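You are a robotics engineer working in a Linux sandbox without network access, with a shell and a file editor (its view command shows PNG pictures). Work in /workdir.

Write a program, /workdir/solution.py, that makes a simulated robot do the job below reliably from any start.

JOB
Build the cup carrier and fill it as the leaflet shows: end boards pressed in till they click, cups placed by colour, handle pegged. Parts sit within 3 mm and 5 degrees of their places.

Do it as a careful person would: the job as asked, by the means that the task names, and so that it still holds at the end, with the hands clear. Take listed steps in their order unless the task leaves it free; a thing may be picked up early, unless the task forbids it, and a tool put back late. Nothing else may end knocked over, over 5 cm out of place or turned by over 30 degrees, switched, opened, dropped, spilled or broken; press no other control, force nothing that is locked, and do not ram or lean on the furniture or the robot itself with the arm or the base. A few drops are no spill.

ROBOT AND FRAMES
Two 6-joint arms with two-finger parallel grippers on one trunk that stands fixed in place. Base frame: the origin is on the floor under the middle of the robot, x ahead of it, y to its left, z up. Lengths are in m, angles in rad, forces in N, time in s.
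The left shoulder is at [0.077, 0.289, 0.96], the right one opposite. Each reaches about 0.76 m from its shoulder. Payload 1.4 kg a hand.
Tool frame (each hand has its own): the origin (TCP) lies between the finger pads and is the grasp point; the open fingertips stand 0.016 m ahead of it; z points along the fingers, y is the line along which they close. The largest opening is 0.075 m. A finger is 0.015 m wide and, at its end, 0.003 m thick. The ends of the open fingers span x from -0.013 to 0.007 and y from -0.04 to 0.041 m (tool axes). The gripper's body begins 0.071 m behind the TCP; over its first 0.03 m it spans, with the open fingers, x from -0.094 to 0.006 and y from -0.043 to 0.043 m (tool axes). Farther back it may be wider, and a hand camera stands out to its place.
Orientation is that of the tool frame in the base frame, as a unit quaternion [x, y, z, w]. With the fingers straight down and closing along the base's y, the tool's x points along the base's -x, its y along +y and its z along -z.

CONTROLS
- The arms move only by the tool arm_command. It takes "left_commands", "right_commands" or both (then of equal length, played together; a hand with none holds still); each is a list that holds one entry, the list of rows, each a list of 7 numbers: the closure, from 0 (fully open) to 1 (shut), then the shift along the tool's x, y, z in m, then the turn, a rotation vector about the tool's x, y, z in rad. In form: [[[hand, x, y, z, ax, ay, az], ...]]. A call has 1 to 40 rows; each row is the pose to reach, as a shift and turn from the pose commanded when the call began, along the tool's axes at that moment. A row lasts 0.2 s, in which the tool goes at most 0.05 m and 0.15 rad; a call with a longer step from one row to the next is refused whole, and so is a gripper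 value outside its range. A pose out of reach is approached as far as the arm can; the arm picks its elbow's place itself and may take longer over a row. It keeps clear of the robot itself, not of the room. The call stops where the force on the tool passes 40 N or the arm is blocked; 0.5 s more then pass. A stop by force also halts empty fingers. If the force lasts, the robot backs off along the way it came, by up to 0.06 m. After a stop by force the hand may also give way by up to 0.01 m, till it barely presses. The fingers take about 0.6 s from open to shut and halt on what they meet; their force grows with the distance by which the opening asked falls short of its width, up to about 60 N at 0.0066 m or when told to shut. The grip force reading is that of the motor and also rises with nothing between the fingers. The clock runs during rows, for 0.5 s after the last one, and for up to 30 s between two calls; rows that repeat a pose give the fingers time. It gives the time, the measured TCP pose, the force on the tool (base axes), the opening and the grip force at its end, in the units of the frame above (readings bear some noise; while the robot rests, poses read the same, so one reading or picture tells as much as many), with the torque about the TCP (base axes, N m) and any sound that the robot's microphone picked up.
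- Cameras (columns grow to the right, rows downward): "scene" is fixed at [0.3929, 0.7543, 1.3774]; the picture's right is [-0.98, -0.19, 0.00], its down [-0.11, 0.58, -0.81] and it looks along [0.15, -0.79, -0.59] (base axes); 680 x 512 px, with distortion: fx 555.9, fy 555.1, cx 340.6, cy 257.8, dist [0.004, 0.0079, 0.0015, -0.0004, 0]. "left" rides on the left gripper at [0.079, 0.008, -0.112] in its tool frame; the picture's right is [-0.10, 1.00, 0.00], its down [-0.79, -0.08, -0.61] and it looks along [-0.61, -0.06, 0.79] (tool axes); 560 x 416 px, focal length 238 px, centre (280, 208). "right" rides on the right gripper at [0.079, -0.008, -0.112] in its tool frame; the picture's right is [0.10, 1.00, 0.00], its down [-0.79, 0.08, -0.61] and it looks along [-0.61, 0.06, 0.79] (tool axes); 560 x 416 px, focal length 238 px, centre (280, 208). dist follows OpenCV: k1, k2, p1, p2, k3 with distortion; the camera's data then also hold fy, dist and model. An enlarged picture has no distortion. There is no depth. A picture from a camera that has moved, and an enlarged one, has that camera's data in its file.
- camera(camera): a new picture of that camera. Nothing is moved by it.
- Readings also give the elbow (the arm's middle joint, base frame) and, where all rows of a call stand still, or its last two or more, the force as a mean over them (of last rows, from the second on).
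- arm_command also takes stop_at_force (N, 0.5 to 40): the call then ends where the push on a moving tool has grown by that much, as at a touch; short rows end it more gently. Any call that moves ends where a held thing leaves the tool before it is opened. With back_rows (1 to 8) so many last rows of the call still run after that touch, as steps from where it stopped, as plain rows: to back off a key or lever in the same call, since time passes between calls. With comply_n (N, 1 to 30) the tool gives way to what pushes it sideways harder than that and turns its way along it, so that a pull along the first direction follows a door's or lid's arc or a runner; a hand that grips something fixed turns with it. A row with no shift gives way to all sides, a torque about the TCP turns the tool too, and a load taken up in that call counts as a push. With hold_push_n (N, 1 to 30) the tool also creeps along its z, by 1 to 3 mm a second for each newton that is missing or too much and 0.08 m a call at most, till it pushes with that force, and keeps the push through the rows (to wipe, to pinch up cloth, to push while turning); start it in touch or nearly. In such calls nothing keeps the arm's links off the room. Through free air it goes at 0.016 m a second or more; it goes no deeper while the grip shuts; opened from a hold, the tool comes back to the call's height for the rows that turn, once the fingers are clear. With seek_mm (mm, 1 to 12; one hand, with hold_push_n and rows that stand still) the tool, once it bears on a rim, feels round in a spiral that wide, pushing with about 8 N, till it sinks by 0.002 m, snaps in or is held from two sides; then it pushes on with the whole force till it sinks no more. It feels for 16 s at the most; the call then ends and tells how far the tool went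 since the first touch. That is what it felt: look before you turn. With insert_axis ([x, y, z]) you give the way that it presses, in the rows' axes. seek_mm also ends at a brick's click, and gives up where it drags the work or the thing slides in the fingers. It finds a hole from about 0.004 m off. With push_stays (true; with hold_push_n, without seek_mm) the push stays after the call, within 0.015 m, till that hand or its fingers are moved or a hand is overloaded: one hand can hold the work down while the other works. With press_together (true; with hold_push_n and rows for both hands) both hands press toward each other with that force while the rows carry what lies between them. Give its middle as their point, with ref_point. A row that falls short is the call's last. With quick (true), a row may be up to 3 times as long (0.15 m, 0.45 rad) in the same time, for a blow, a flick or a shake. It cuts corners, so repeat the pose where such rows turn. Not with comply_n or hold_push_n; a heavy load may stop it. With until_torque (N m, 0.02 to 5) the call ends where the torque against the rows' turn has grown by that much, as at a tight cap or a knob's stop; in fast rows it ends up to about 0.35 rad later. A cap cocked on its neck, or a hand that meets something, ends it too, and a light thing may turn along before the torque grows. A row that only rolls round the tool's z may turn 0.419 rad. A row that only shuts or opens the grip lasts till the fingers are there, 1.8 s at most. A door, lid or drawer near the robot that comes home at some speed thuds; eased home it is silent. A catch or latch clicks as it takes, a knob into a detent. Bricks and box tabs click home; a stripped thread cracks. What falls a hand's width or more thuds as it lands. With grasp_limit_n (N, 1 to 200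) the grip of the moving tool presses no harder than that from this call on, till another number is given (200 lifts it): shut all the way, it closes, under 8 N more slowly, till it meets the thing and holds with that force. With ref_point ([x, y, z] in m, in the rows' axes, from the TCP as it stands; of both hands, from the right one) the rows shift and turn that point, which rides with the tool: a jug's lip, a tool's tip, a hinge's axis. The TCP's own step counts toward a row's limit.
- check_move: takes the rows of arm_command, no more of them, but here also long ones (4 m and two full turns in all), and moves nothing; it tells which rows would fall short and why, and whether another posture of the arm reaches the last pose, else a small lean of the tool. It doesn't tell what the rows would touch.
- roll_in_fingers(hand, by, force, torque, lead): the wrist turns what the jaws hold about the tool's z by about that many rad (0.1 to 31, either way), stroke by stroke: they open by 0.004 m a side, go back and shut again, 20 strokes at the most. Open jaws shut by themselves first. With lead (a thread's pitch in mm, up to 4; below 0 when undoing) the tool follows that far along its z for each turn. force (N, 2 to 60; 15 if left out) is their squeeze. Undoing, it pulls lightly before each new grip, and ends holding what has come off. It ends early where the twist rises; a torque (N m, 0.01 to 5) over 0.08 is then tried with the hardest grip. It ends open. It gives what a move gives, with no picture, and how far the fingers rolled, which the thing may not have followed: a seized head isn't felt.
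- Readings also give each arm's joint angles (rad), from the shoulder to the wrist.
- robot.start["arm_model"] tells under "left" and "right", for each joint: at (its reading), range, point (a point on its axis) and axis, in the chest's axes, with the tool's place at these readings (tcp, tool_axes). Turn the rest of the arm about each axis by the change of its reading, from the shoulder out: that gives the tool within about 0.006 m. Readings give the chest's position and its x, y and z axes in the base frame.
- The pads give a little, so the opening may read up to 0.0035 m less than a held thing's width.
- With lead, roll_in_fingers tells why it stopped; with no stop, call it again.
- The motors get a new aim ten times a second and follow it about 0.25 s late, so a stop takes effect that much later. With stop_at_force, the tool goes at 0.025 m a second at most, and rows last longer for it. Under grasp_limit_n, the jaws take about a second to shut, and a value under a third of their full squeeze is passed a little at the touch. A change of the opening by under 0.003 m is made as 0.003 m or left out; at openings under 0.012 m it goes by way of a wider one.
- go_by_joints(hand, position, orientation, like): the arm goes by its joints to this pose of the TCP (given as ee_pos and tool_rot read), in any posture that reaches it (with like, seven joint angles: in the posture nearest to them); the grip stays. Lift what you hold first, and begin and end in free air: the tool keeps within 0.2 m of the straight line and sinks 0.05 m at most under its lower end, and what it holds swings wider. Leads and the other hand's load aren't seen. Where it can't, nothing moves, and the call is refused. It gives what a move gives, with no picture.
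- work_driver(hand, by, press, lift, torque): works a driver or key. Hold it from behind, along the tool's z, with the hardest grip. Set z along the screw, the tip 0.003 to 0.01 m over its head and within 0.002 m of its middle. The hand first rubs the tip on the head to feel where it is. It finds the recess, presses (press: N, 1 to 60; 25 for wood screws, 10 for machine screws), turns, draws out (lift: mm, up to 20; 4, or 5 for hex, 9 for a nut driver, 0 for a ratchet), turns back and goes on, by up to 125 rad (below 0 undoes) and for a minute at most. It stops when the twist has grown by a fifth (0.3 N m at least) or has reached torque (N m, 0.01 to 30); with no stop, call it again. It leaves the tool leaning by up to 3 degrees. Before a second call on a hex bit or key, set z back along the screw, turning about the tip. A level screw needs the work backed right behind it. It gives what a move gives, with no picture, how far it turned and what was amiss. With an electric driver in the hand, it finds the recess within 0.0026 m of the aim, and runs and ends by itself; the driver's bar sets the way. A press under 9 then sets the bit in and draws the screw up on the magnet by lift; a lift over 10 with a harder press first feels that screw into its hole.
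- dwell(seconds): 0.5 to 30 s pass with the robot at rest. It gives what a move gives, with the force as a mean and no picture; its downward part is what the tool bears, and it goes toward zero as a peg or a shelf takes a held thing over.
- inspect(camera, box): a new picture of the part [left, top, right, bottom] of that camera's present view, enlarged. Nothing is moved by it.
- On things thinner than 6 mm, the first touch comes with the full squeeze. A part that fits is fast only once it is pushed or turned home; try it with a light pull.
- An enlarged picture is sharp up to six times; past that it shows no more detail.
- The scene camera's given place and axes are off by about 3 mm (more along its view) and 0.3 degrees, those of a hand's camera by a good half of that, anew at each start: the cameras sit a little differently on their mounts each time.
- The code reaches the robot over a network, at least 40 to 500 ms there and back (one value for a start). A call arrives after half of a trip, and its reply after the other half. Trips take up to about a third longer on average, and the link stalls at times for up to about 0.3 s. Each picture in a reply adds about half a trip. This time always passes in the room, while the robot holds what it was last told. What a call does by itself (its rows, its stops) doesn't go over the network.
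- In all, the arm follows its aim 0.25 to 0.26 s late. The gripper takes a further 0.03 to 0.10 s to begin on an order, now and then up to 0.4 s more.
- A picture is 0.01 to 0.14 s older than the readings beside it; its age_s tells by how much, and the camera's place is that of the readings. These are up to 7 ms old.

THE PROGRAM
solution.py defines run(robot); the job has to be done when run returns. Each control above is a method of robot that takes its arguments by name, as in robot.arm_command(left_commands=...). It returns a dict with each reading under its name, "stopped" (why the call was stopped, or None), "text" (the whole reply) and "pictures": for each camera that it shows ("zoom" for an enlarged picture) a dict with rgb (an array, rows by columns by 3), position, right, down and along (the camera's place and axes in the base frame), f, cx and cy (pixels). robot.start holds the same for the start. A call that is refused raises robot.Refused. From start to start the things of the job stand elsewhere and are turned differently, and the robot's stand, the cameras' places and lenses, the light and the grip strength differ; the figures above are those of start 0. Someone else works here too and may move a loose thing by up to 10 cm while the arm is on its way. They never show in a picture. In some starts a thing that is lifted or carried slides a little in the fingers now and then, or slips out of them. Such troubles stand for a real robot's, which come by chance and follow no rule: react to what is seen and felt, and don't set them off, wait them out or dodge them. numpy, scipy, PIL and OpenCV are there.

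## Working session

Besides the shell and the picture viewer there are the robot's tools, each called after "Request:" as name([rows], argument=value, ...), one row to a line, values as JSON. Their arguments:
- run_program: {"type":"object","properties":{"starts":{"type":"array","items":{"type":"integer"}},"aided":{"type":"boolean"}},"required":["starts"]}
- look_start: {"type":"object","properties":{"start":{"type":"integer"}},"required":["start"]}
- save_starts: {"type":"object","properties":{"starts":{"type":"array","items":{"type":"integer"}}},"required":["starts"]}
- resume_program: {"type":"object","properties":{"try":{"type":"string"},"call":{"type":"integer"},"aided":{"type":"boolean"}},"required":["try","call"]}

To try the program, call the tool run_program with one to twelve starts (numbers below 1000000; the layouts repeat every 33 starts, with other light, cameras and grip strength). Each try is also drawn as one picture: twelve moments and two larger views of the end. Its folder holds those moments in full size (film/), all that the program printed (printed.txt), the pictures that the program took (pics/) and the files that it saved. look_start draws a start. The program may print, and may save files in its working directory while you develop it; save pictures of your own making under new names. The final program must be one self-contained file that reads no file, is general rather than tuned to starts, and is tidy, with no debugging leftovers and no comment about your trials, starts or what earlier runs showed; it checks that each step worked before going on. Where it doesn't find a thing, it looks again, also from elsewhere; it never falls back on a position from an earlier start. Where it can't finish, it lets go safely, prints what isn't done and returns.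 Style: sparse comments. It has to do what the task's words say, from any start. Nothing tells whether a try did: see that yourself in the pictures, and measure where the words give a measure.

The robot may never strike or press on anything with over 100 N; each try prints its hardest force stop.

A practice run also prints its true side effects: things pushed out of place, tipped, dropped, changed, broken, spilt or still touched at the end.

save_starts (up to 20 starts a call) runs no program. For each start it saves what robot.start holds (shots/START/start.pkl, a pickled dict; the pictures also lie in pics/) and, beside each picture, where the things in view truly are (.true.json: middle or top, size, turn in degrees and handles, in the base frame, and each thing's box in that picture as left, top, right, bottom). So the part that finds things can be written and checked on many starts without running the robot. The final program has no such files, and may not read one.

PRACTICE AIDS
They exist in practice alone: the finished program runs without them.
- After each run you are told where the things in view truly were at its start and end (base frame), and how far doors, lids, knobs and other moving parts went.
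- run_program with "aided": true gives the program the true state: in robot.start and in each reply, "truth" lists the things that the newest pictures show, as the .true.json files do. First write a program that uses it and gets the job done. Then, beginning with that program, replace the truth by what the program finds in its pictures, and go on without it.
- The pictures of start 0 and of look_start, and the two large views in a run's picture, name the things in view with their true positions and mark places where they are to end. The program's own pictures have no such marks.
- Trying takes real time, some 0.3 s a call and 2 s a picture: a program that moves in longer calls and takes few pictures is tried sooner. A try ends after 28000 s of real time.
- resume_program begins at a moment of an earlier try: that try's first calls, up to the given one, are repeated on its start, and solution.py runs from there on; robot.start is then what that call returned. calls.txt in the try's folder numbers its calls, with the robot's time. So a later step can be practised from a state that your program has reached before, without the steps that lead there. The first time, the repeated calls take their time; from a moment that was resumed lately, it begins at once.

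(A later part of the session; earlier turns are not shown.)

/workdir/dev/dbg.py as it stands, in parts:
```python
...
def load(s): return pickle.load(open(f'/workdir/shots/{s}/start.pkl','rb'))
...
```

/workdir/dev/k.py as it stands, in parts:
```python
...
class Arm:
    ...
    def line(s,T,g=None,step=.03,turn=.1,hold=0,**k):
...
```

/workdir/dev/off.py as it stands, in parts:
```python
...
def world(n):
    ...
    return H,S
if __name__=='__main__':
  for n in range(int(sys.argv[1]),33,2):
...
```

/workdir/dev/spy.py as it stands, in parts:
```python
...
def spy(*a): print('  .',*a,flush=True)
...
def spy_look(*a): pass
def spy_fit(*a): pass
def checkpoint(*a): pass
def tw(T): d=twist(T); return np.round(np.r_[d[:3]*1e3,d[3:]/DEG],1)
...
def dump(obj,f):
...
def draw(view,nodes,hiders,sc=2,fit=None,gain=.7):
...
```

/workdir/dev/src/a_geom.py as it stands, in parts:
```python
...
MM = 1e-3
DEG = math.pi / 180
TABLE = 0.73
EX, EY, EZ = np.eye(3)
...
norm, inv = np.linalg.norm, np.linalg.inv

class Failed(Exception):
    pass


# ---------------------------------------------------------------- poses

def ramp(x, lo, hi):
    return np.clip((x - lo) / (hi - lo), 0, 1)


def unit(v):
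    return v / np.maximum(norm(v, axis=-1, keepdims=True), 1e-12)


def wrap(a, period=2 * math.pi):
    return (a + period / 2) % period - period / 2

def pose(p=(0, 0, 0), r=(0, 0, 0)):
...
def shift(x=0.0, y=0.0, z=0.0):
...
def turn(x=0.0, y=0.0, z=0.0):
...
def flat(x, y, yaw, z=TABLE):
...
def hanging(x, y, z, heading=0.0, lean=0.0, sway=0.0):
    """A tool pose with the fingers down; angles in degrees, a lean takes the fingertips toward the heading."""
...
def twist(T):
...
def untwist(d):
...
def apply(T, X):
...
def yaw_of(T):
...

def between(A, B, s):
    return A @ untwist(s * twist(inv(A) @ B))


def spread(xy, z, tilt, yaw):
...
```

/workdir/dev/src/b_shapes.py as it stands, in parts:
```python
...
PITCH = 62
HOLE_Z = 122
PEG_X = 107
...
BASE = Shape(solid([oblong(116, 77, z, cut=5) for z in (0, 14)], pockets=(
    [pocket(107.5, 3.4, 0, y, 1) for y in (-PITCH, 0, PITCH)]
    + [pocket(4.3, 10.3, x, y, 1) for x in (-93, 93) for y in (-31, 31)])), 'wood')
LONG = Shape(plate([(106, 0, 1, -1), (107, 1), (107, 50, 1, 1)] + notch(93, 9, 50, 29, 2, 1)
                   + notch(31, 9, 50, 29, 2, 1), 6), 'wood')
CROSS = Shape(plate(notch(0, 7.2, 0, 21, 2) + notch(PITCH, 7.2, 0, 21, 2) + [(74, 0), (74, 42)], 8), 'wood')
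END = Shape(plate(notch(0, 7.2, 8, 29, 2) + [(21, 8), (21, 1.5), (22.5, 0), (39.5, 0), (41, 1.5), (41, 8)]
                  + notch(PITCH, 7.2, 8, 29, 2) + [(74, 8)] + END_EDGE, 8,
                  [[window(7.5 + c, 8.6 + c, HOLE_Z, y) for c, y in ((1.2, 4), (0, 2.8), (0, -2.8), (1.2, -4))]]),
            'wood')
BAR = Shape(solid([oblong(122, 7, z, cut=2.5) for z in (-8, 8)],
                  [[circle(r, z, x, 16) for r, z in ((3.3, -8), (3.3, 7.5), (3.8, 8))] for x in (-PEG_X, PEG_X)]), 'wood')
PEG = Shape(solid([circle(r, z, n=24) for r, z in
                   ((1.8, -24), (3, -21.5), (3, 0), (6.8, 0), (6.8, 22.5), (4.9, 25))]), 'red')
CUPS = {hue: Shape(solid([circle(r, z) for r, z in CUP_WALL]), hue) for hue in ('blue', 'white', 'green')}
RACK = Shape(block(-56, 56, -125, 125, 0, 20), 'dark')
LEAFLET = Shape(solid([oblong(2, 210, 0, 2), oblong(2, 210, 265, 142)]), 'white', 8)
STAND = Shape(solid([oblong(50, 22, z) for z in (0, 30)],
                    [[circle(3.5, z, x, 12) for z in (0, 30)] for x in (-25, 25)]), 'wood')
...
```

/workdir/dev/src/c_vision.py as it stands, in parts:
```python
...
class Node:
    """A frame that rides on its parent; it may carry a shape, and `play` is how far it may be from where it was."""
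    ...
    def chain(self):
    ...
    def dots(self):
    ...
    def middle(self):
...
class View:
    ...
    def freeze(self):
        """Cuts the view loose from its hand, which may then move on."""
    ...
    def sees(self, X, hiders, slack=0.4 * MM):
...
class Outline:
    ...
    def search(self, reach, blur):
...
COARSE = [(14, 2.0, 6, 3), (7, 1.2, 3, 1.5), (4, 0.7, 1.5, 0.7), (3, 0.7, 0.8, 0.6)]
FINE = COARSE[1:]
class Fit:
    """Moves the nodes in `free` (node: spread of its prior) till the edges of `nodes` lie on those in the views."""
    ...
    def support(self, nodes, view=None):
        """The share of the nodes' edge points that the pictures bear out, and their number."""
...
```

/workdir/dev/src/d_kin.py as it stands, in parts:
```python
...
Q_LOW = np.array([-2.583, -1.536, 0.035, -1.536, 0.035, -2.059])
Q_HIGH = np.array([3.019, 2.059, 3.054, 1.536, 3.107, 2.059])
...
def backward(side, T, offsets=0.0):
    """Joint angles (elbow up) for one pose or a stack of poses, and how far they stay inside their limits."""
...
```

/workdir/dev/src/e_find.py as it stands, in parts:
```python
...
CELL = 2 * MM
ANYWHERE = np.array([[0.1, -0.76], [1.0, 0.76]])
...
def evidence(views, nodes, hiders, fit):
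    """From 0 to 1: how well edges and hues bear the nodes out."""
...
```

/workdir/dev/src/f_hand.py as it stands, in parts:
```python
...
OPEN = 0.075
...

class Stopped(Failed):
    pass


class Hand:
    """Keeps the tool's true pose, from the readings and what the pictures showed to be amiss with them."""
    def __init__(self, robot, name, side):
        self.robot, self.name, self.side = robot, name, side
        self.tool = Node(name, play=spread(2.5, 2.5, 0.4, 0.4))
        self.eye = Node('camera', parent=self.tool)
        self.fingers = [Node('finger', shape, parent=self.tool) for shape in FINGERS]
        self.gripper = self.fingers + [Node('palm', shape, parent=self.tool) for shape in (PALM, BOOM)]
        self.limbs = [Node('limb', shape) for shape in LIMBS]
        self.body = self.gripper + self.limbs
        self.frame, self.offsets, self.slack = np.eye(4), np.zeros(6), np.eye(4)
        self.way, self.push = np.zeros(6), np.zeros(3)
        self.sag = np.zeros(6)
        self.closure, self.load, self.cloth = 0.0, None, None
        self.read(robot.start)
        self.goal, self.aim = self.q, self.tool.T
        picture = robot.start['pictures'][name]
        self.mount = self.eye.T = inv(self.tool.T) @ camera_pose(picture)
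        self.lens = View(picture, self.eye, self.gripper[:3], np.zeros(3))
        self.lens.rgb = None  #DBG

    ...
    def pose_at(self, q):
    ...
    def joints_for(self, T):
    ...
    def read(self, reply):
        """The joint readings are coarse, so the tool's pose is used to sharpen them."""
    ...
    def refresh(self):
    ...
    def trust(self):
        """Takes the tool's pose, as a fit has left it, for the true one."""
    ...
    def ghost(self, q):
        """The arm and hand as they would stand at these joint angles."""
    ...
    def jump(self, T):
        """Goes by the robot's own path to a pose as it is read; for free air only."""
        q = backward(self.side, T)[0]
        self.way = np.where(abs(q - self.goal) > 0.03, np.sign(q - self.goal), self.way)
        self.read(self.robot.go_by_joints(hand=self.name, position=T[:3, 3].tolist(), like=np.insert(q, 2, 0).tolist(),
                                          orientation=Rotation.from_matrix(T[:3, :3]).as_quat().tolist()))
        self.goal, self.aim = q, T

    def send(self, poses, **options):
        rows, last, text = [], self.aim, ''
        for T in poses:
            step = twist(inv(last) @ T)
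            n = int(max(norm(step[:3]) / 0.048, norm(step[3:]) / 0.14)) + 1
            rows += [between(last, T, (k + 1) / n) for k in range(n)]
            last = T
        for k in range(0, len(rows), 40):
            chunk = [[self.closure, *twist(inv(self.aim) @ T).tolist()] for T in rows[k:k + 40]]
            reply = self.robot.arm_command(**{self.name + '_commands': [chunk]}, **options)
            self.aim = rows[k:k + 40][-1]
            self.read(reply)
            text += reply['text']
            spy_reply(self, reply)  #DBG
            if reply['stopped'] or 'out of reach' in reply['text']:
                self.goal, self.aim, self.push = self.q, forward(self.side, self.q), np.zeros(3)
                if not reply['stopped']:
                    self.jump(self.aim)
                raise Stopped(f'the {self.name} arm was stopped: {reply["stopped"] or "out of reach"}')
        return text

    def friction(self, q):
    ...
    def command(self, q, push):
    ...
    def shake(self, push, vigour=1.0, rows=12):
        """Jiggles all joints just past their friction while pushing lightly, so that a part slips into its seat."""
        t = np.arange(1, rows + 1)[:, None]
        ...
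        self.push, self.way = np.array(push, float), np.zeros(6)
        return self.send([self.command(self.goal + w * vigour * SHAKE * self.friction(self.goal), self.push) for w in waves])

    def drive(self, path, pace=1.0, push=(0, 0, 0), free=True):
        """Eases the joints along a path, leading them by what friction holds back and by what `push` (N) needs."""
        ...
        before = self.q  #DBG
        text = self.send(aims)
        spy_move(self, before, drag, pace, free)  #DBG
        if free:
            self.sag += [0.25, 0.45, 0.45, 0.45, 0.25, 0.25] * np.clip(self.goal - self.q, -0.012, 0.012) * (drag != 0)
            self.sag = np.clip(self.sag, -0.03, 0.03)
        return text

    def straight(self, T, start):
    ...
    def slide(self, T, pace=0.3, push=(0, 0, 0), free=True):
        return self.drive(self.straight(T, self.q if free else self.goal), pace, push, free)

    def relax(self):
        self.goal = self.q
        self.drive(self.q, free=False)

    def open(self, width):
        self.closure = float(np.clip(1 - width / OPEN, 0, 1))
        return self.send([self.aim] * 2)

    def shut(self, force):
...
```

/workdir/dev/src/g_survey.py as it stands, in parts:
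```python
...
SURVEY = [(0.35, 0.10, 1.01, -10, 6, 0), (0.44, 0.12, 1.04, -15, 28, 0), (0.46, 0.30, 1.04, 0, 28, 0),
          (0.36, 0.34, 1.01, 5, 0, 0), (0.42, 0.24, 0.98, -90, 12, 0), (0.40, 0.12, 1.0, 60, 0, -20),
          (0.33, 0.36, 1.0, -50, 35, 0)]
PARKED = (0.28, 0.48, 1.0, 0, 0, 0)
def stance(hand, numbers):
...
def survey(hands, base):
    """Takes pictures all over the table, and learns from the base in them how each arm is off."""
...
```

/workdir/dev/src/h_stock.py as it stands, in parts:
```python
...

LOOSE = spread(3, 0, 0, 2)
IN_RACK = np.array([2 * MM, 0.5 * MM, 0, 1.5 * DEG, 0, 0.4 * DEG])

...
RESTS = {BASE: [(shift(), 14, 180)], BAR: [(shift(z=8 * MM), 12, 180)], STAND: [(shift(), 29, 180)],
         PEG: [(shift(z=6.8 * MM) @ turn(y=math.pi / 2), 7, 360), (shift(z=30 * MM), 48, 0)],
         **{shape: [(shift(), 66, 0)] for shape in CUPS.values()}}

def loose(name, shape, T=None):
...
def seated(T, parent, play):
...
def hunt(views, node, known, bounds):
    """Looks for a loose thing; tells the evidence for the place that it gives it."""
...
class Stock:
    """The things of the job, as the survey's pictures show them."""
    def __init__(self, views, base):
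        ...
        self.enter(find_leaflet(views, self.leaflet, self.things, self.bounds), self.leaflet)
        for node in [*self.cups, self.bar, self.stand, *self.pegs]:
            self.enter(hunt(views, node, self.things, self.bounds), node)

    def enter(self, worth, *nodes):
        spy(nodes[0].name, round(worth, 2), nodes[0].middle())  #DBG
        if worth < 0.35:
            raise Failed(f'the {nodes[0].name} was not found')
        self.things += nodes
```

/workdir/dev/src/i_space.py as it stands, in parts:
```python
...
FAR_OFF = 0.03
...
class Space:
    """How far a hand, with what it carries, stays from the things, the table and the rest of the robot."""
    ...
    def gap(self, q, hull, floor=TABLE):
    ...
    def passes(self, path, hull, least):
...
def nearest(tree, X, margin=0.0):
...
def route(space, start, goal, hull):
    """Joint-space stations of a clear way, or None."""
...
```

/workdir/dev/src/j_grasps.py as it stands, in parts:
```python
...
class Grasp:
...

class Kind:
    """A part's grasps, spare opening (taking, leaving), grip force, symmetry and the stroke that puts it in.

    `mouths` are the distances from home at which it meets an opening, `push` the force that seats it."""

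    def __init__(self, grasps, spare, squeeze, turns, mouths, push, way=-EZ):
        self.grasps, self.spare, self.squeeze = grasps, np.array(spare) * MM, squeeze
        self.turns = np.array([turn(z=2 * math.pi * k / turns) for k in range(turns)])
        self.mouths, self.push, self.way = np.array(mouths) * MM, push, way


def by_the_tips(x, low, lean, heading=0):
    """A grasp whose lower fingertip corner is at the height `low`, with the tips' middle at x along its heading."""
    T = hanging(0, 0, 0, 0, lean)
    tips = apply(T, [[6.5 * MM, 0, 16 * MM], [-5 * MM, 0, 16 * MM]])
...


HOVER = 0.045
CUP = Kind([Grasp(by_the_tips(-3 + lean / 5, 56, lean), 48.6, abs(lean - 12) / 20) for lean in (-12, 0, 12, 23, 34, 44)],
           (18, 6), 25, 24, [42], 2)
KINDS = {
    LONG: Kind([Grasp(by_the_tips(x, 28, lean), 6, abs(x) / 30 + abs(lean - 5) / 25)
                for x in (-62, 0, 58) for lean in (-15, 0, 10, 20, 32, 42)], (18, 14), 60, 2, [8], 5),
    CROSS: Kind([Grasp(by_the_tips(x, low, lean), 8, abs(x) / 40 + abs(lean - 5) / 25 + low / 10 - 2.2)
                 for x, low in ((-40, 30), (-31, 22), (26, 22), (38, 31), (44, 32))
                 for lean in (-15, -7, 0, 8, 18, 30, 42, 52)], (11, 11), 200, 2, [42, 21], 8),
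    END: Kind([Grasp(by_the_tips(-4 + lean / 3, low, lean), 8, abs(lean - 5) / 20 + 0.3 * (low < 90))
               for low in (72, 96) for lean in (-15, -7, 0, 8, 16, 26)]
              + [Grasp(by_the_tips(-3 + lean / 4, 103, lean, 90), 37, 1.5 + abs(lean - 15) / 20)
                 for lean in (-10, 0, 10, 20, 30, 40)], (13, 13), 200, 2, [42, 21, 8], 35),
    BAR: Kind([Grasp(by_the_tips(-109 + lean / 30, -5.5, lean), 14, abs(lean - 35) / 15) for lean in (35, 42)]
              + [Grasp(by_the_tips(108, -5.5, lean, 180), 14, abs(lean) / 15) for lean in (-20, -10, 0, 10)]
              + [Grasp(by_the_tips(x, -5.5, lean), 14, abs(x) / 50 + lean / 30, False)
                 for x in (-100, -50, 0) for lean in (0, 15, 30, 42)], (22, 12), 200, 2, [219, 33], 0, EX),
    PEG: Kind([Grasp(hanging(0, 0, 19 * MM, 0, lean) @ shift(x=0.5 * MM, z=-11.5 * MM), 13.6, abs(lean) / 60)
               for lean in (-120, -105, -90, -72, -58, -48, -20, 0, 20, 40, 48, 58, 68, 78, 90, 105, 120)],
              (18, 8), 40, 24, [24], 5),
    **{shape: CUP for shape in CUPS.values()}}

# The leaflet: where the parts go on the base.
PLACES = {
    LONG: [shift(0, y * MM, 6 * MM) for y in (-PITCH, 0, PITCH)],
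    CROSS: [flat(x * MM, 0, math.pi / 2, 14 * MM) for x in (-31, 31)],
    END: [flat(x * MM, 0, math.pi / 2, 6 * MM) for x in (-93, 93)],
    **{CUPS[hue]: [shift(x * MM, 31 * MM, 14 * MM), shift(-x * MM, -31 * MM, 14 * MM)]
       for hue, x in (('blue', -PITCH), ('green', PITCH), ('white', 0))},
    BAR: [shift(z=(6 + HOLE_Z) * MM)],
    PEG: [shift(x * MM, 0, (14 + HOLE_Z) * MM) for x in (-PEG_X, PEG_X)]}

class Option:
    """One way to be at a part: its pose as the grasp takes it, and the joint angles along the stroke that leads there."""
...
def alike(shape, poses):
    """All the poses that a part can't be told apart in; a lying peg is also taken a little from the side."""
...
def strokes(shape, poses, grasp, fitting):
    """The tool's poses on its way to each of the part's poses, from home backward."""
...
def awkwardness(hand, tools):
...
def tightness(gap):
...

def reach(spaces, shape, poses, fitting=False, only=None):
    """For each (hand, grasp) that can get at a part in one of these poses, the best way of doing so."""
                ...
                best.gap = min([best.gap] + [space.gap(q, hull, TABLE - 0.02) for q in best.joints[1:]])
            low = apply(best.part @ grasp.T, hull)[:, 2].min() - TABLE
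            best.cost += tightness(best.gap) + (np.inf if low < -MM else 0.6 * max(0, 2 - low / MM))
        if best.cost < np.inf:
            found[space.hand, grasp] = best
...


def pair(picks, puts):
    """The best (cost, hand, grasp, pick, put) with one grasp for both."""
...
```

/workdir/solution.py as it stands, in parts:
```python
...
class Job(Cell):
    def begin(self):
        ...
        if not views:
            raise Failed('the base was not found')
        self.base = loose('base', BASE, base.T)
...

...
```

View /workdir/dev/v/a.png

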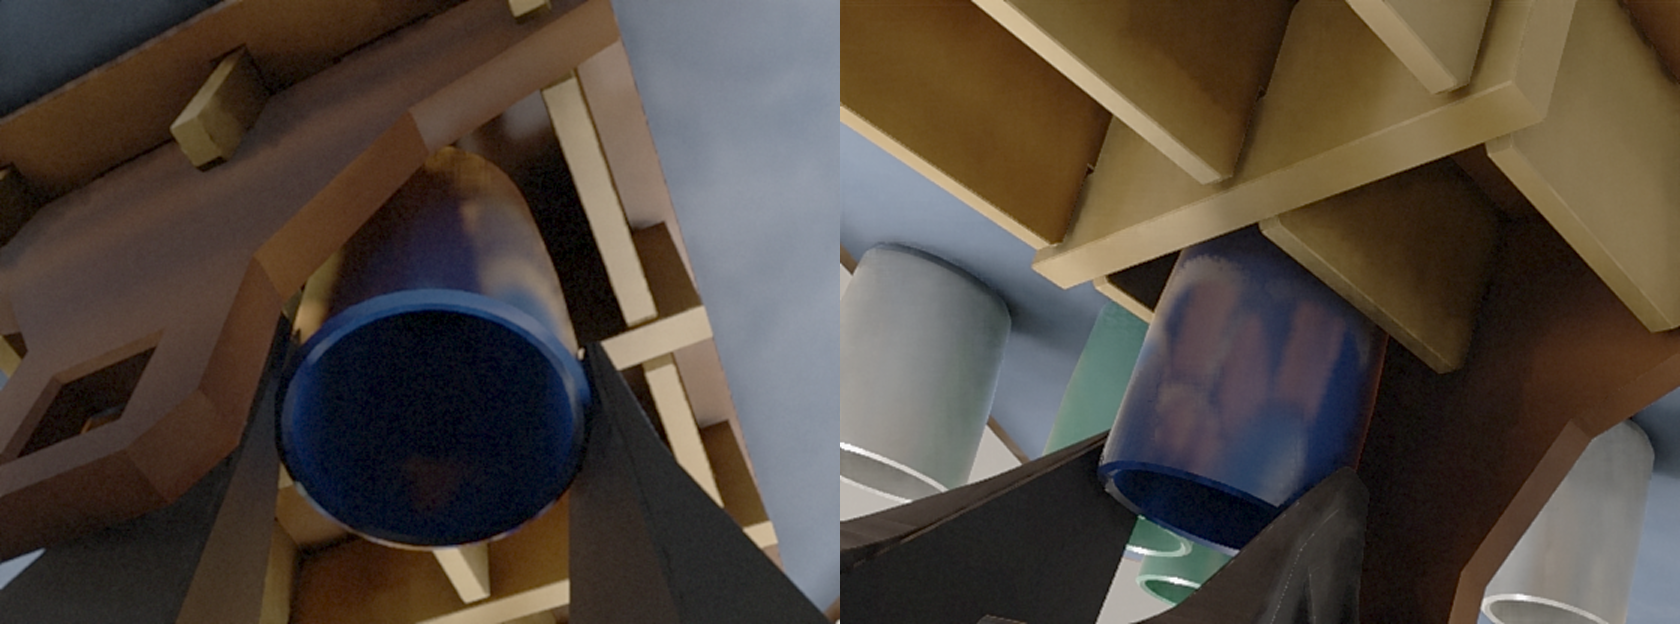

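```bash
cd /workdir/dev/src
python - <<'E'
import re
s=open('a_geom.py').read()
s=s.replace('''class Failed(Exception):
    pass
''','''class Failed(Exception):
    pass


class Upset(Failed):
    """A trouble that another go may mend; `lost` is a thing that has to be looked for first."""

    def __init__(self, text, lost=None):
        super().__init__(text)
        self.lost = lost


class Stopped(Upset):
    pass
''')
s=s.replace('''def between(A, B, s):''','''def levelled(T):
    return flat(*T[:2, 3], yaw_of(T))


def between(A, B, s):''')
open('a_geom.py','w').write(s)

s=open('f_hand.py').read()
s=s.replace('''class Stopped(Failed):
    pass


''','')
s=s.replace('''        self.closure, self.load, self.cloth = 0.0, None, None
''','''        self.closure, self.load, self.grasp, self.cloth = 0.0, None, None, None
        self.heard, self.adrift = '', False
''')
s=s.replace('''        self.goal, self.aim = q, T

    def send(self, poses, **options):
        rows, last, text = [], self.aim, \'\'
''','''        self.goal, self.aim, self.adrift = q, T, False

    def send(self, poses, **options):
        rows, last = [], self.aim
''')
s=s.replace('''            text += reply['text']
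''','''            self.heard += ' '.join(line for line in reply['text'].splitlines() if line.startswith('heard'))
''')
s=s.replace('''                if not reply['stopped']:
                    self.jump(self.aim)
                raise Stopped(f'the {self.name} arm was stopped: {reply["stopped"] or "out of reach"}')
        return text
''','''                self.adrift = True
            if self.load and self.width < min(self.grasp.width / 2, self.grasp.width - 3.5 * MM):
                raise Upset(f'the {self.load.name} slipped out of the {self.name} hand', self.load)
            if reply['stopped'] or 'out of reach' in reply['text']:
                raise Stopped(f'the {self.name} arm was stopped: {reply["stopped"] or "out of reach"}')
''')
s=s.replace("        return self.send([self.command(","        self.send([self.command(").replace("text = self.send(aims)","self.send(aims)").replace('''            self.sag = np.clip(self.sag, -0.03, 0.03)
        return text
''','''            self.sag = np.clip(self.sag, -0.03, 0.03)
''').replace("self.sag += [0.25,","self.sag = self.sag + [0.25,").replace("return self.drive(","self.drive(").replace("return self.send(","self.send(")
s=s.replace('''        self.drive(self.q, free=False)
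''','''        self.drive(self.q, free=False)

    def press(self, push):
        self.drive(self.goal, push=push, free=False)
''')
open('f_hand.py','w').write(s)

s=open('h_stock.py').read()
s=s.replace('''        for node in [*self.cups, self.bar, self.stand, *self.pegs]:
            self.enter(hunt(views, node, self.things, self.bounds), node)

    def enter(self, worth, *nodes):
        spy(nodes[0].name, round(worth, 2), nodes[0].middle())  #DBG
        if worth < 0.35:
            raise Failed(f'the {nodes[0].name} was not found')
        self.things += nodes
''','''        for node in [*self.cups, self.bar, self.stand, *self.pegs]:
            self.enter(hunt(views, node, self.things, self.bounds), node)

    def enter(self, worth, *nodes):
        spy(nodes[0].name, round(worth, 2), nodes[0].middle())  #DBG
        if worth > SEEN:
            self.things += nodes
''').replace('''LOOSE = spread(3, 0, 0, 2)
''','''SEEN = 0.45
LOOSE = spread(3, 0, 0, 2)
''').replace('''         **{shape: [(shift(), 66, 0)] for shape in CUPS.values()}}''','''         CROSS: [(shift(), 30, 180)], **{shape: [(shift(), 66, 0)] for shape in CUPS.values()}}''')
open('h_stock.py','w').write(s)

s=open('j_grasps.py').read()
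a,b=s.index('class Kind:'),s.index('def by_the_tips')
s=s[:a]+'''class Kind:
    """A part's grasps, spare opening (taking, leaving), grip force, symmetry and the stroke that puts it in.

    `mouths` are the distances from home at which it meets an opening, `push` is the force that seats it,
    `play` how loosely it then sits and `leeway` how far off (mm) any of its corners may end."""

    def __init__(self, grasps, spare, squeeze, turns, mouths, push, play, leeway, way=-EZ):
        self.grasps, self.spare, self.squeeze = grasps, np.array(spare) * MM, squeeze
        self.turns = np.array([turn(z=2 * math.pi * k / turns) for k in range(turns)])
        self.mouths, self.push, self.way = np.array(mouths) * MM, push, way
        self.play, self.leeway = np.r_[np.array(play[:3]) * MM, np.array(play[3:]) * DEG], leeway * MM


'''+s[b:]
a,b=s.index('HOVER = 0.045'),s.index('# The leaflet')
s=s[:a]+'''HOVER = 0.045
CUP = Kind([Grasp(by_the_tips(-3 + lean / 5, 56, lean), 48.6, abs(lean - 12) / 20) for lean in (-12, 0, 12, 23, 34, 44)]
           + [Grasp(by_the_tips(-3 + lean / 5, 50, lean), 48.6, lean / 20, False) for lean in (53, 62)],
           (18, 6), 25, 24, [42], 2, (2.5, 2.5, 0.5, 0.3, 0.3, 0), 2.2)
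KINDS = {
    LONG: Kind([Grasp(by_the_tips(x, 28, lean), 6, abs(x) / 30 + abs(lean - 5) / 25)
                for x in (-62, 0, 58) for lean in (-15, 0, 10, 20, 32, 42)],
               (18, 14), 60, 2, [8], 5, (0.8, 0.5, 0.7, 3, 0.4, 0.3), 2.8),
    CROSS: Kind([Grasp(by_the_tips(x - 6 + lean / 3, 28, lean), 8, 1 + abs(lean - 5) / 25)
                 for x in (-31, 31) for lean in (-15, -5, 5, 18, 30, 42)]
                + [Grasp(by_the_tips(x, 32, lean), 8, 2) for x, lean in ((30, -15), (35, -7), (39, 0), (-33, 52))]
                + [Grasp(by_the_tips(x, 22, lean), 8, 2, False) for x, lean in ((55, -10), (58, 0), (64, 15), (-55, 45))],
                (10, 10), 200, 2, [42, 21], 8, (0.8, 0.6, 0.8, 1.5, 0.5, 0.5), 2.5),
    END: Kind([Grasp(by_the_tips(-4 + lean / 3, low, lean), 8, abs(lean - 5) / 20 + 0.3 * (low < 90))
               for low in (72, 96) for lean in (-15, -7, 0, 8, 16, 26)]
              + [Grasp(by_the_tips(-3 + lean / 4, 103, lean, 90), 37, 1.5 + abs(lean - 15) / 20)
                 for lean in (-10, 0, 10, 20, 30, 40)],
              (13, 13), 200, 2, [42, 21, 8], 32, (0.5, 0.5, 0.7, 0.6, 0.3, 0.3), 3),
    BAR: Kind([Grasp(by_the_tips(-109 + lean / 30, -5.5, lean), 14, abs(lean - 35) / 15) for lean in (35, 42)]
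              + [Grasp(by_the_tips(108, -5.5, lean, 180), 14, abs(lean) / 15) for lean in (-20, -10, 0, 10)]
              + [Grasp(by_the_tips(x, -5.5, lean), 14, abs(x) / 50 + lean / 30, False)
                 for x in (-100, -50, 0) for lean in (0, 15, 30, 42)],
              (22, 12), 200, 2, [219, 33], 0, (4, 0.6, 0.7, 1.5, 0.3, 0.3), 1.8, EX),
    PEG: Kind([Grasp(hanging(0, 0, 19 * MM, 0, lean) @ shift(x=0.5 * MM, z=-11.5 * MM), 13.6, abs(lean) / 60)
               for lean in (-120, -105, -90, -72, -58, -48, -20, 0, 20, 40, 48, 58, 68, 78, 90, 105, 120)],
              (18, 8), 40, 24, [24], 5, (0.5, 0.5, 3, 1, 1, 0), 2.2),
    **{shape: CUP for shape in CUPS.values()}}

'''+s[b:]
s=s.replace("# The leaflet: where the parts go on the base.","# The leaflet: where the parts go on the base, and the pegs on the bar.")
s=s.replace("PEG: [shift(x * MM, 0, (14 + HOLE_Z) * MM) for x in (-PEG_X, PEG_X)]}","PEG: [shift(x * MM, 0, 8 * MM) for x in (-PEG_X, PEG_X)]}")
s=s.replace('''def reach(spaces''','''def lowness(height):
    return np.inf if height < -MM else 0.6 * max(0, 2 - height / MM)


def reach(spaces''')
s=s.replace('''            low = apply(best.part @ grasp.T, hull)[:, 2].min() - TABLE
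            best.cost += tightness(best.gap) + (np.inf if low < -MM else 0.6 * max(0, 2 - low / MM))
''','''            best.cost += tightness(best.gap) + lowness(apply(best.part @ grasp.T, hull)[:, 2].min() - TABLE)
''')
s+='''

def outlook(places, shape, T, partners, around=None):
    """For each of many places on the table, the least cost of getting at a part that is at T in its frame.

    `partners` gives the (hand, grasp) in question and what each costs elsewhere; `around` holds what is in the way."""
    kind, fitting, best, fixed = KINDS[shape], around is not None, np.full(len(places), np.inf), {}
    for (hand, grasp), extra in partners.items():
        tools = strokes(shape, alike(shape, [T]), grasp, fitting)
        if grasp not in fixed:
            hulls = [apply(tool, hand.hull(grasp.width + kind.spare[int(fitting)])) for tool in tools[:, 0]]
            fixed[grasp] = np.array([tightness(min(nearest(around, X), FAR_OFF)) if fitting else lowness(X[:, 2].min())
                                     for X in hulls])
        clear = fixed[grasp] < np.inf
        if clear.any():
            costs = awkwardness(hand, places[:, None, None] @ tools[clear][:, [0, -1]])[1] + fixed[grasp][clear]
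            best = np.minimum(best, costs.min(1) + grasp.cost + extra)
    return best


class Floor:
    """How much room the things and the table's edges leave at each spot of the table."""

    def __init__(self, things, bounds):
        self.bounds = bounds
        self.tree = cKDTree(np.unique(np.round(np.vstack([n.dots() for n in things])[:, :2] / CELL), axis=0) * CELL)

    def room(self, places, outline):
        X = np.einsum('pij,kj->pki', places[:, :2, :3], outline) + places[:, None, :2, 3]
        edges = np.minimum(X - self.bounds[0], self.bounds[1] - X).min((1, 2)) + 0.008
        return np.minimum(self.tree.query(X, distance_upper_bound=0.08)[0].min(1), edges)

    def places(self, bounds, gap, yaws, outline, least):
        spots = itertools.product(*(np.arange(lo, hi, gap) for lo, hi in np.transpose(bounds)), yaws)
        places = np.array([flat(*spot) for spot in spots])
        return places[self.room(places, outline) > least]


def sparse(X, gap):
    return X[np.unique(np.round(X[:, :2] / gap), axis=0, return_index=True)[1]]
'''
open('j_grasps.py','w').write(s)
E
cat > k_cell.py <<'E'
# ---------------------------------------------------------------- the two hands among the things

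def corners(node, T=None):
    return apply(node.world() if T is None else T, node.shape.corners)


class Cell:
    """Moves the hands about and keeps what is known of the things up to date."""

    def __init__(self, robot):
        self.hands = [Hand(robot, 'left', 1), Hand(robot, 'right', -1)]
        self.things, self.bounds = [], ANYWHERE

    def other(self, hand):
        return self.hands[hand is self.hands[0]]

    def family(self, node):
        """The things that share a foot with this one, and so move with it."""
        return [n for n in self.things if n.chain()[-1] is node.chain()[-1]]

    def space(self, hand, without=(), shy=True):
        things = [n for n in self.things if n not in (*without, hand.load)]
        return Space(hand, things, self.other(hand) if shy else None)

    def spaces(self, *without):
        return [self.space(hand, without, shy=False) for hand in self.hands]

    def way_to(self, hand, goal):
        hull = hand.hull(hand.width)
        if hand.load:
            hull = np.vstack([hull, apply(inv(hand.tool.T), hand.load.dots())])
        return route(self.space(hand), hand.q, goal, hull)

    def travel(self, hand, goal):
        hand.slack = between(np.eye(4), hand.slack, 0.6)
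        hand.refresh()
        path = self.way_to(hand, goal)
        if path is None and not self.parked(self.other(hand)):
            self.park(self.other(hand))
            path = self.way_to(hand, goal)
        if path is None:
            raise Upset(f'the {hand.name} hand has no clear way')
        spy('travel', hand.name, len(path))  #DBG
        hand.drive(path)
        if hand.adrift:
            hand.jump(hand.aim)

    def parked(self, hand):
        return norm(hand.tool.T[:3, 3] - stance(hand, PARKED)[:3, 3]) < 0.04

    def park(self, hand):
        if not self.parked(hand):
            path = self.way_to(hand, backward(hand.side, stance(hand, PARKED))[0])
            if path is None:
                raise Upset(f'the {hand.name} hand has no clear way back')
            hand.drive(path)

    def make_room(self, hand, joints):
        space = self.space(hand)
        space.things = space.other
        if min(space.gap(q, hand.hull(OPEN), 0) for q in joints) < 0.018:
            self.park(self.other(hand))

    def look(self, sights, stages=COARSE, subject=None, guesses=()):
        """Takes a picture for each (hand, points to show) and fits the hands and the things near them to these."""
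        views = [hand.view(focus, self.other(hand).body) for hand, focus in sights]
        spy_look(self, views, sights, stages, subject, guesses)  #DBG
        return self.match(views, sights, stages, subject, guesses)

    def match(self, views, sights, stages, subject, guesses):
        centre = np.vstack([focus for _, focus in sights]).mean(0)
        nodes = [n for n in self.things if n.shape is not LEAFLET and norm(n.middle() - centre) < n.shape.radius + 0.12]
        free = {m: m.play for n in nodes + [hand.tool for hand, _ in sights] for m in n.chain() if m.play is not None}
        before, tries = {n: n.T for n in free}, []
        for guess in (None, *guesses):
            if guess is not None:
                settle(before)
                subject.parent.T = subject.parent.T @ guess
            tries.append((Fit(views, nodes, self.things, free, stages), {n: n.T for n in free}))
        fit, poses = max(tries, key=lambda t: t[0].support([subject])[0] + 0.02 * (t is tries[0]))
        settle(poses)
        spy('look', [round(v.zoom, 1) for v in views], [round(fit.support(nodes, v)[0], 2) for v in views], round(fit.cost), *[tw(inv(before[h.tool]) @ h.tool.T) for h, _ in sights], [round(t[0].support([subject])[0], 2) for t in tries])  #DBG
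        spy_fit(views, fit)  #DBG
        for node in nodes:
            family = self.family(node)
            if node is family[0] and node.shape not in (RACK, STAND) or node is subject:
                family = family if node is family[0] else [node]
                if fit.support(family)[1] > 15 and evidence(views, family, self.things, fit) < 0.25:
                    settle(before)
                    raise Upset(f'the {node.name} is not where it was', node)
        for hand in self.hands:
            hand.trust()
        return fit

    def watch(self, hand, points, worker_joints):
        """Takes a hand to where its camera sees the points from another side than the working hand's does."""
        worker, centre = self.other(hand), points.mean(0)
        ghosts = [n for q in worker_joints for n in worker.ghost(q)]
        own = unit(centre - worker.eye.world()[:3, 3])
        eye, hull = hand.eye.T, hand.hull(hand.width)
        ahead = [shift(*-(eye[:3, 3] + distance * unit(np.array([-0.24, side, 1]))))
                 for distance in (0.25, 0.3, 0.37) for side in (-0.4, 0, 0.4)]
        tools = np.array([hanging(*centre, heading, lean, sway) for heading in range(-120, 121, 15)
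                          for lean in (10, 25, 40, 52, 63) for sway in (-20, 0, 20)])
        tools = np.vstack([(tools[:, None] @ np.array(ahead)).reshape(-1, 4, 4), [hand.tool.T]])
        joints, margin = hand.joints_for(tools)
        sight = centre - (tools @ eye)[:, :3, 3]
        cost = (2 * abs(unit(sight) @ own) ** 2 + 4 * norm(sight, axis=1) + 2 * abs(unit(sight)[:, 2] + 0.5)
                + 0.1 * abs(joints - hand.q).sum(1))
        cost[-1] -= 0.3
        space, best = self.space(hand, shy=False), (np.inf, None)
        space.other = cKDTree(np.vstack([n.dots() for n in ghosts]))
        for k in [k for k in np.argsort(cost) if margin[k] > 0.1][:500]:
            if cost[k] > best[0]:
                break
            if space.gap(joints[k], hull) > 0.02:
                hand.tool.T = tools[k]
                hidden = 1 - hand.lens.sees(points, self.things + ghosts[:7], 6 * MM).mean()
                best = min(best, (cost[k] + 4 * hidden, k), key=lambda b: b[0])
        hand.refresh()
        spy('watch', best, sight[best[1] or 0])  #DBG
        if best[1] is None:
            self.park(hand)
        elif best[1] < len(tools) - 1:
            self.travel(hand, joints[best[1]])
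        return best[1] is not None

    def outlooks(self, spot):
        """Pictures from the free hands: from where they are, then from the stances that face the spot best."""
        hands = [hand for hand in self.hands if not hand.load]
        stances = [(hand, stance(hand, numbers)) for hand in hands for numbers in SURVEY]
        stances.sort(key=lambda s: norm(apply(inv(s[1] @ s[0].eye.T), spot) * [1, 1, 0.5]))
        for hand, T in [(min(hands, key=lambda h: norm(h.tool.T[:3, 3] - spot)), None)] + stances:
            if T is not None:
                goal = backward(hand.side, T)[0]
                self.make_room(hand, [goal])
                if (path := self.way_to(hand, goal)) is None:
                    continue
                hand.drive(path)
            yield hand.view(hiders=self.other(hand).body).freeze()

    def find_again(self, node):
        """Looks for a thing, with all that rests on it, first near where it was and then all over the table."""
        family = self.family(node) or [node]
        known, foot = [n for n in self.things if n not in family], node.chain()[-1]
        spot, views = foot.T[:3, 3], []
        near = np.clip(spot[:2] + [[-0.16], [0.16]], *self.bounds) if node in self.things else self.bounds
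        for view in self.outlooks(spot):
            views.append(view)
            bounds, was = near if len(views) < 6 else self.bounds, {node: node.T, foot: foot.T}
            if len(family) == 1 and node.shape in RESTS:
                worth = hunt(views, node, known, bounds)
            else:
                wood = [n for n in family if n.shape.hue == 'wood']
                worth = search(views, foot, wood, known, bounds, 0.04 if len(wood) > 2 else 0.014, 2 * math.pi)
            spy('again', node.name, len(views), round(worth, 2), node.middle())  #DBG
            spy_views(views, family, known)  #DBG
            if worth > max(SEEN, 0.65 - 0.04 * len(views)):
                self.things += [n for n in family if n not in self.things]
                return
            settle(was)
        raise Failed(f'the {node.name} was not found')


def settle(poses):
    for node, T in poses.items():
        node.T = T
E
cat > l_handling.py <<'E'
# ---------------------------------------------------------------- taking, fitting and putting down

IN_HAND = np.array([3 * MM, 1 * MM, 3 * MM, 0.7 * DEG, 3 * DEG, 0.7 * DEG])
LEANS = [turn(x=a * DEG) for a in (-5, 5)]


class Handling(Cell):
    def approach(self, part, hand, grasp, pick):
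        """Brings the open hand over a part and looks at it, and at what is round it, from there."""
        part.T = inv(part.parent.world()) @ pick.part
        self.make_room(hand, pick.joints[[0, -1]])
        hand.open(grasp.width + KINDS[part.shape].spare[0])
        self.travel(hand, pick.joints[-1])
        self.look([(hand, corners(part) + [[[-1, -1, 0]], [[1, 1, 0]]] * np.full(3, 0.06))][:1] and
                  [(hand, np.vstack([corners(part) + 0.06 * d for d in (EX, EY, -EX, -EY)]))], subject=part)
        hand.slide(shift(z=0.75 * HOVER) @ part.world() @ grasp.T)
        self.look([(hand, corners(part))], subject=part)

    def grip(self, part, hand, grasp, T, back=EZ):
        """Eases the open hand onto a part that is at T, and shuts it."""
        for distance in (0.02, 0.02, 0):
            target = pose(distance * back) @ T @ grasp.T
            if norm(np.cross(target[:3, 3] - hand.tool.T[:3, 3], back)) > 1.5 * MM or not distance:
                hand.slide(target, 0.25)
        spy('at', tw(inv(T @ grasp.T) @ hand.tool.T))  #DBG
        hand.shut(KINDS[part.shape].squeeze)
        spy('shut', hand.width, tw(inv(T @ grasp.T) @ hand.tool.T))  #DBG
        if abs(hand.width - grasp.width + MM) > 3.5 * MM:
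            self.let_go(hand, grasp.width + KINDS[part.shape].spare[0], back)
            raise Upset(f'the {part.name} was missed')

    def let_go(self, hand, width, back=EZ):
        hand.load = None
        hand.relax()
        hand.open(width)
        hand.slide(pose(HOVER * back) @ hand.tool.T, 0.25)

    def hold(self, part, hand, grasp):
        part.parent, part.T = seated(np.eye(4), hand.tool, IN_HAND), inv(grasp.T)
        hand.load, hand.grasp = part, grasp

    def take(self, part, hand, grasp, pick):
        self.approach(part, hand, grasp, pick)
        self.grip(part, hand, grasp, part.world())
        self.hold(part, hand, grasp)
        hand.slide(shift(z=HOVER) @ hand.tool.T, free=False)

    def set_down(self, hand, option):
        """Stands or lays what the hand holds on the bare table."""
        part = hand.load
        self.make_room(hand, option.joints[[0, -1]])
        self.travel(hand, option.joints[-1])
        self.look([(hand, np.vstack([corners(part), corners(part, option.part)]))], subject=part)
        for height in (0.015, 0.002):
            hand.slide(shift(z=height) @ option.part @ inv(part.world()) @ hand.tool.T, 0.2, free=height > 0.01)
        hand.press(-3.5 * EZ)
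        rest = RESTS[part.shape][0][0]
        foot = flat(*part.world()[:2, 3], yaw_of(option.part) if part.shape is not PEG else
                    math.atan2(*part.world()[1::-1, 2]))
        part.parent, part.T = Node('foot', T=foot, play=LOOSE), rest
        self.let_go(hand, hand.grasp.width + KINDS[part.shape].spare[0])
        self.look([(hand, corners(part))], subject=part)

    def drag(self, handle, hand, grasp, pick, stations):
        """Slides the carrier over the table through the stations, by one of its own parts."""
        foot = handle.chain()[-1]
        start = foot.T
        self.make_room(hand, hand.joints_for(stations @ inv(start) @ pick.part @ grasp.T)[0])
        self.approach(handle, hand, grasp, pick)
        self.grip(handle, hand, grasp, handle.world() @ inv(handle.T) @ upright(handle.parent) @ handle.T)
        hold = inv(foot.T) @ hand.tool.T
        tools = stations @ inv(start) @ foot.T @ hold
        try:
            hand.drive(hand.joints_for(tools)[0], 0.25, -3 * EZ, free=False)
            lag = levelled(tools[-1] @ inv(hold)) @ inv(levelled(hand.tool.T @ inv(hold)))
            spy('dragged', tw(inv(tools[-1]) @ hand.tool.T), hand.force)  #DBG
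            hand.slide(between(tools[-1], lag @ tools[-1], 0.8), 0.2, -3 * EZ, free=False)
            spy('dragged', tw(inv(tools[-1]) @ hand.tool.T), hand.force)  #DBG
            hand.relax()
        finally:
            foot.T = levelled(hand.tool.T @ inv(hold))
            self.let_go(hand, grasp.width + KINDS[handle.shape].spare[1])
        self.look([(hand, corners(self.family(handle)[0]))], subject=handle, guesses=LEANS[:2 * (handle.shape is LONG)])

    def rake(self, bar, hand, joints, T):
        """Draws the shut fingers through the joints, so that they bring the bar to about T."""
        self.make_room(hand, joints)
        hand.open(0)
        self.travel(hand, joints[0])
        tools = inv(bar.world()) @ np.array([hand.pose_at(q) for q in joints[1:]])
        self.look([(hand, corners(bar))], subject=bar)
        tools = bar.world() @ tools
        for tool in (shift(z=0.022) @ tools[0], tools[0]):
            hand.slide(tool, 0.25)
        hand.drive(np.clip(hand.joints_for(tools[1:])[0], Q_LOW, Q_HIGH), 0.25, free=False)
        bar.parent.T = T @ inv(bar.T)
        hand.open(OPEN)
        self.find_again(bar)


def upright(seat):
    """What would turn a seated part back to how it should stand, leaving it where it is."""
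    return pose(r=(inv(seat.T) @ seat.seat)[:3, :3])


class Fitting:
    """Puts what a hand holds into its seat, while the other hand looks on."""

    def __init__(self, cell, hand, seat):
        self.cell, self.hand, self.seat, self.part, self.grasp = cell, hand, seat, hand.load, hand.grasp
        self.kind, self.watched = KINDS[self.part.shape], False

    def goal(self, depth=0.0):
        return self.seat.parent.world() @ self.seat.seat @ pose(-self.kind.way * depth)

    def inward(self):
        return self.goal()[:3, :3] @ self.kind.way

    def aim(self, depth):
        return self.goal(depth) @ self.bias(depth) @ inv(self.part.world()) @ self.hand.tool.T

    def bias(self, depth):
        """A board's notches have to meet the long slats as these stand, leaning or not."""
        if self.part.shape is not CROSS or depth < 0.012:
            return np.eye(4)
        slats = [n for n in self.cell.family(self.seat) if n.shape is LONG]
        offsets = [wrap(apply(inv(self.goal()) @ n.world(), [0, 0, 0.029])[0], PITCH * MM) for n in slats]
        return shift(x=(min(offsets) + max(offsets)) / 2)

    def offsets(self):
        X = self.part.shape.corners
        if self.kind.turns.shape[0] > 2:
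            X = X * [0, 0, 1]
        return apply(inv(self.goal()) @ self.part.world(), X) - X

    def depth(self):
        return -(self.offsets() @ self.kind.way).mean()

    def aside(self):
        """How far the leading end is off its line."""
        leading = self.offsets()[self.part.shape.corners @ self.kind.way > self.part.shape.centre @ self.kind.way]
        return norm(np.cross(leading - self.bias(self.depth())[:3, 3], self.kind.way), axis=1).max()

    def watch(self, depth):
        shape, hand = self.part.shape, self.hand
        leading = shape.dots[np.argsort(-shape.dots @ self.kind.way)[:len(shape.dots) // 4:len(shape.dots) // 200 + 1]]
        joints = hand.joints_for(np.array([self.aim(depth + 0.01), self.aim(depth / 2), self.aim(0)]))[0]
        self.watched = self.cell.watch(self.cell.other(hand), apply(self.goal(depth), leading), joints)

    def look(self, stages=FINE, guesses=()):
        focus = np.vstack([corners(self.part), corners(self.part, self.goal())])
        hands = [self.hand, self.cell.other(self.hand)][:1 + self.watched]
        self.cell.look([(hand, focus) for hand in hands], stages, self.part, guesses)
        self.note('seen', tw(self.part.parent.T if self.hand.load else np.eye(4)))  #DBG

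    def note(self, word, *more):  #DBG
        spy('    ', word, tw(inv(self.goal()) @ self.part.world()), self.hand.force, *more)  #DBG

    def line_up(self, depth):
        self.hand.slide(self.aim(depth), 0.2)
        self.look()
        for _ in range(2):
            if self.aside() > 1.4 * MM or self.depth() < depth - 3 * MM:
                self.hand.slide(self.aim(depth), 0.15)
                self.note('again')  #DBG

    def enter(self, mouth, vigour):
        """One go at an opening: line up, move in softly, and jiggle where the part stands on the rim."""
        self.line_up(mouth + 5 * MM)
        self.hand.slide(self.aim(mouth - 5 * MM), 0.15, free=False)
        self.note('in')  #DBG
        if self.depth() > mouth - 4 * MM:
            self.hand.shake(2.5 * self.inward(), vigour)
            self.note('shaken')  #DBG

    def home(self, attempt):
        """The last stretch; tells whether the part is then where it belongs."""
        hand, kind = self.hand, self.kind
        if kind is CUP:
            self.line_up(5 * MM)
        hand.slide(self.aim(0), 0.15, free=not kind.push)
        for _ in range(3 * (not kind.push)):
            if abs(self.depth()) > 0.8 * MM:
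                hand.slide(self.aim(0), 0.1)
        self.note('down')  #DBG
        if self.depth() > 3 * MM:
            hand.shake(3 * self.inward())
        if kind.push:
            hand.press(min(kind.push * (1 + 0.6 * attempt), kind.push + 3 * attempt + 9 * (kind.push < 30)) * self.inward())
            self.note('pressed')  #DBG
            hand.press(np.zeros(3))
        self.look()
        return abs(self.depth()) < (2 * MM if kind.push else MM) and (self.part.shape is not END or 'snap' in hand.heard)

    def insert(self):
        goes, last = 0, None
        for _ in range(24):
            ahead = self.kind.mouths[self.kind.mouths < self.depth() + 4 * MM]
            mouth = ahead[0] if len(ahead) else 0
            goes = goes + 1 if mouth == last else 0
            if goes > (7 if mouth else 3):
                break
            try:
                if mouth != last and mouth and self.part.shape is BAR:
                    self.watch(mouth)
                last = mouth
                if mouth:
                    self.enter(mouth, min(1 + 0.1 * goes, 1.4))
                elif self.home(goes):
                    return True
            except Stopped:
                if self.hand.load is None:
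                    raise
        return False

    def sits(self):
        return norm(self.offsets(), axis=1).max() < self.kind.leeway

    def release(self):
        self.seat.T = inv(self.seat.parent.world()) @ self.part.world()
        self.seat.T = self.seat.seat @ untwist(np.clip(twist(inv(self.seat.seat) @ self.seat.T), *np.outer([-1.5, 1.5], self.kind.play)))
        self.part.parent, self.part.T = self.seat, np.eye(4)
        self.cell.let_go(self.hand, self.grasp.width + self.kind.spare[1], -self.inward())
        self.look(COARSE, LEANS[:2 * (self.part.shape is LONG)])

    def grip_again(self):
        self.cell.grip(self.part, self.hand, self.grasp, self.part.world() @ upright(self.seat), -self.inward())
        self.cell.hold(self.part, self.hand, self.grasp)

    def run(self):
        hand, sag = self.hand, self.hand.sag
        hand.heard = ''
        self.watch(self.kind.mouths[0])
        self.look(COARSE)
        for attempt in range(4):
            if attempt:
                self.grip_again()
                self.look()
            if not self.insert():
                hand.slide(self.aim(self.kind.mouths[0] + 0.02), 0.2, free=False)
                raise Upset(f'the {self.part.name} does not go in')
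            hand.sag = (sag + hand.sag) / 2
            self.release()
            spy('SITS', self.part.name, norm(self.offsets(), axis=1).max())  #DBG
            if self.sits():
                break
E
cat > m_job.py <<'E'
# ---------------------------------------------------------------- the job

DETOUR = 6
EASY = 4.5


class Job(Handling):
    def begin(self):
        base = Node('base', BASE)
        views = survey(self.hands, base) or survey(self.hands, base)
        if not views:
            raise Failed('the base was not found')
        self.base = loose('base', BASE, base.T)
        stock = Stock(views, self.base)
        self.things, self.bounds, self.bar = stock.things, stock.bounds, stock.bar
        self.steps = [stock.plates[:3], stock.plates[3:5], stock.plates[5:], stock.cups, [stock.bar], stock.pegs]

    def host(self, shape):
        return self.bar if shape is PEG else self.base

    def fitted(self, part):
        return part.chain()[-1] is self.base.parent

    def vacant(self, shape):
        taken = [n.world()[:3, 3] for n in self.family(self.base) if n.shape is shape]
        return [T for T in self.host(shape).world() @ np.array(PLACES[shape])
                if all(norm(T[:3, 3] - p) > 0.015 for p in taken)]

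    def picks(self, part):
        for hand in self.hands:
            if hand.load is part:
                return {(hand, hand.grasp): Option(part.world(), None, 0)}
        return reach(self.spaces(part), part.shape, [part.world()])

    def puts(self, part):
        return reach(self.spaces(part), part.shape, self.vacant(part.shape), True)

    def prospects(self, places, parts, picks):
        """For each place of the carrier, what it would cost to fill the seats of these parts."""
        to_base, total = inv(self.base.world()), 0
        around = cKDTree(apply(to_base, np.vstack([n.dots() for n in self.family(self.base)])))
        for shape in dict.fromkeys(part.shape for part in parts):
            partners = {(hand, grasp): min([DETOUR + 2] + [picks[p][hand, grasp].cost for p in parts
                                                           if p.shape is shape and (hand, grasp) in picks[p]])
                        for hand in self.hands for grasp in KINDS[shape].grasps if grasp.fitting}
            for T in self.vacant(shape):
                total = total + np.minimum(outlook(places, shape, to_base @ T, partners, around), 30)
        return total

    def plan_drag(self, parts, picks):
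        """A way to slide the carrier to where the parts go in more easily, if that is worth it."""
        carrier, foot = self.family(self.base), self.base.parent
        handles = [n for n in carrier if n.shape is END] or [n for n in carrier if n.shape is LONG]
        start = foot.T
        now = self.prospects(start[None], parts, picks)[0]
        if not handles or now < EASY * len(parts):
            return None
        floor, outline = Floor([n for n in self.things if n not in carrier], self.bounds), sparse(BASE.dots, 0.012)
        least = min(0.015, floor.room(start[None], outline)[0] - 2 * MM)
        places = floor.places([[0.3, -0.14], [0.58, 0.15]], 0.02, yaw_of(start) + np.arange(-105, 106, 15) * DEG, outline, 0.015)
        if not len(places):
            return None
        moves = np.array([twist(inv(start) @ T) for T in places])
        costs = (self.prospects(places, parts, picks) + 2 + 4 * norm(moves[:, :2], axis=1) + 0.4 * abs(moves[:, 5])
                 + 8 * norm(places[:, :2, 3] - [0.37, 0], axis=1) - 8 * norm(start[:2, 3] - [0.37, 0]))
        grips = [(handle, *key, pick) for handle in handles
                 for key, pick in reach(self.spaces(handle), handle.shape, [handle.world()]).items() if key[1].fitting]
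        best = now - 1, None
        for k in np.argsort(costs)[:150]:
            stations = np.array([between(start, places[k], s) for s in np.linspace(0, 1, 13)])
            if costs[k] > best[0] or floor.room(stations, outline).min() < least:
                continue
            for handle, hand, grasp, pick in grips:
                tools = stations @ inv(start) @ pick.part @ grasp.T
                joints, cost = awkwardness(hand, np.vstack([tools, [shift(z=HOVER) @ tools[-1]]]))
                cost = costs[k] + 0.4 * (cost + pick.cost + grasp.cost)
                if cost < best[0] and self.space(hand, carrier, False).passes(joints[::3], hand.hull(grasp.width), 0.012):
                    foot.T = places[k]
                    if self.puts(parts[0]):
                        best = cost, (handle, hand, grasp, pick, stations)
                    foot.T = start
        spy('drag', round(now, 1), round(best[0], 1), best[1] and (tw(start), tw(best[1][-1][-1]), best[1][0].name, best[1][1].name))  #DBG
        return best[1]

    def plan_relay(self, part, picks, puts):
        """A spot on the table to which one grasp can bring the part and from which another can put it in."""
        if part.shape not in RESTS or not picks or not puts:
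            return np.inf, None, None, None, None
        rest = RESTS[part.shape][0][0]
        yaws = np.arange(0, max(RESTS[part.shape][0][2], 1), 20) * DEG
        floor = Floor([n for n in self.things if n is not part], self.bounds)
        places = floor.places([[0.22, -0.52], [0.62, 0.53]], 0.03, yaws, sparse(apply(rest, part.shape.dots), 0.015), 0.025)
        costs = sum(outlook(places, part.shape, rest, {key: o.cost for key, o in ends.items()}) for ends in (picks, puts))
        costs = costs + 3 * norm(places[:, :2, 3] - part.middle()[:2], axis=1)
        spaces, best, tried = self.spaces(part), (np.inf, None, None, None, None), []
        for k in np.argsort(costs):
            if costs[k] > best[0] - 1 or costs[k] == np.inf or len(tried) > 40:
                break
            if all(norm(places[k] - T) > 0.05 for T in tried):
                tried.append(places[k])
                there = reach(spaces, part.shape, [places[k] @ rest], only={*picks, *puts})
                cost, *first = pair(picks, there)
                best = min(best, (cost + pair(there, puts)[0], *first), key=lambda b: b[0])
        return best

    def plan_rake(self, bar):
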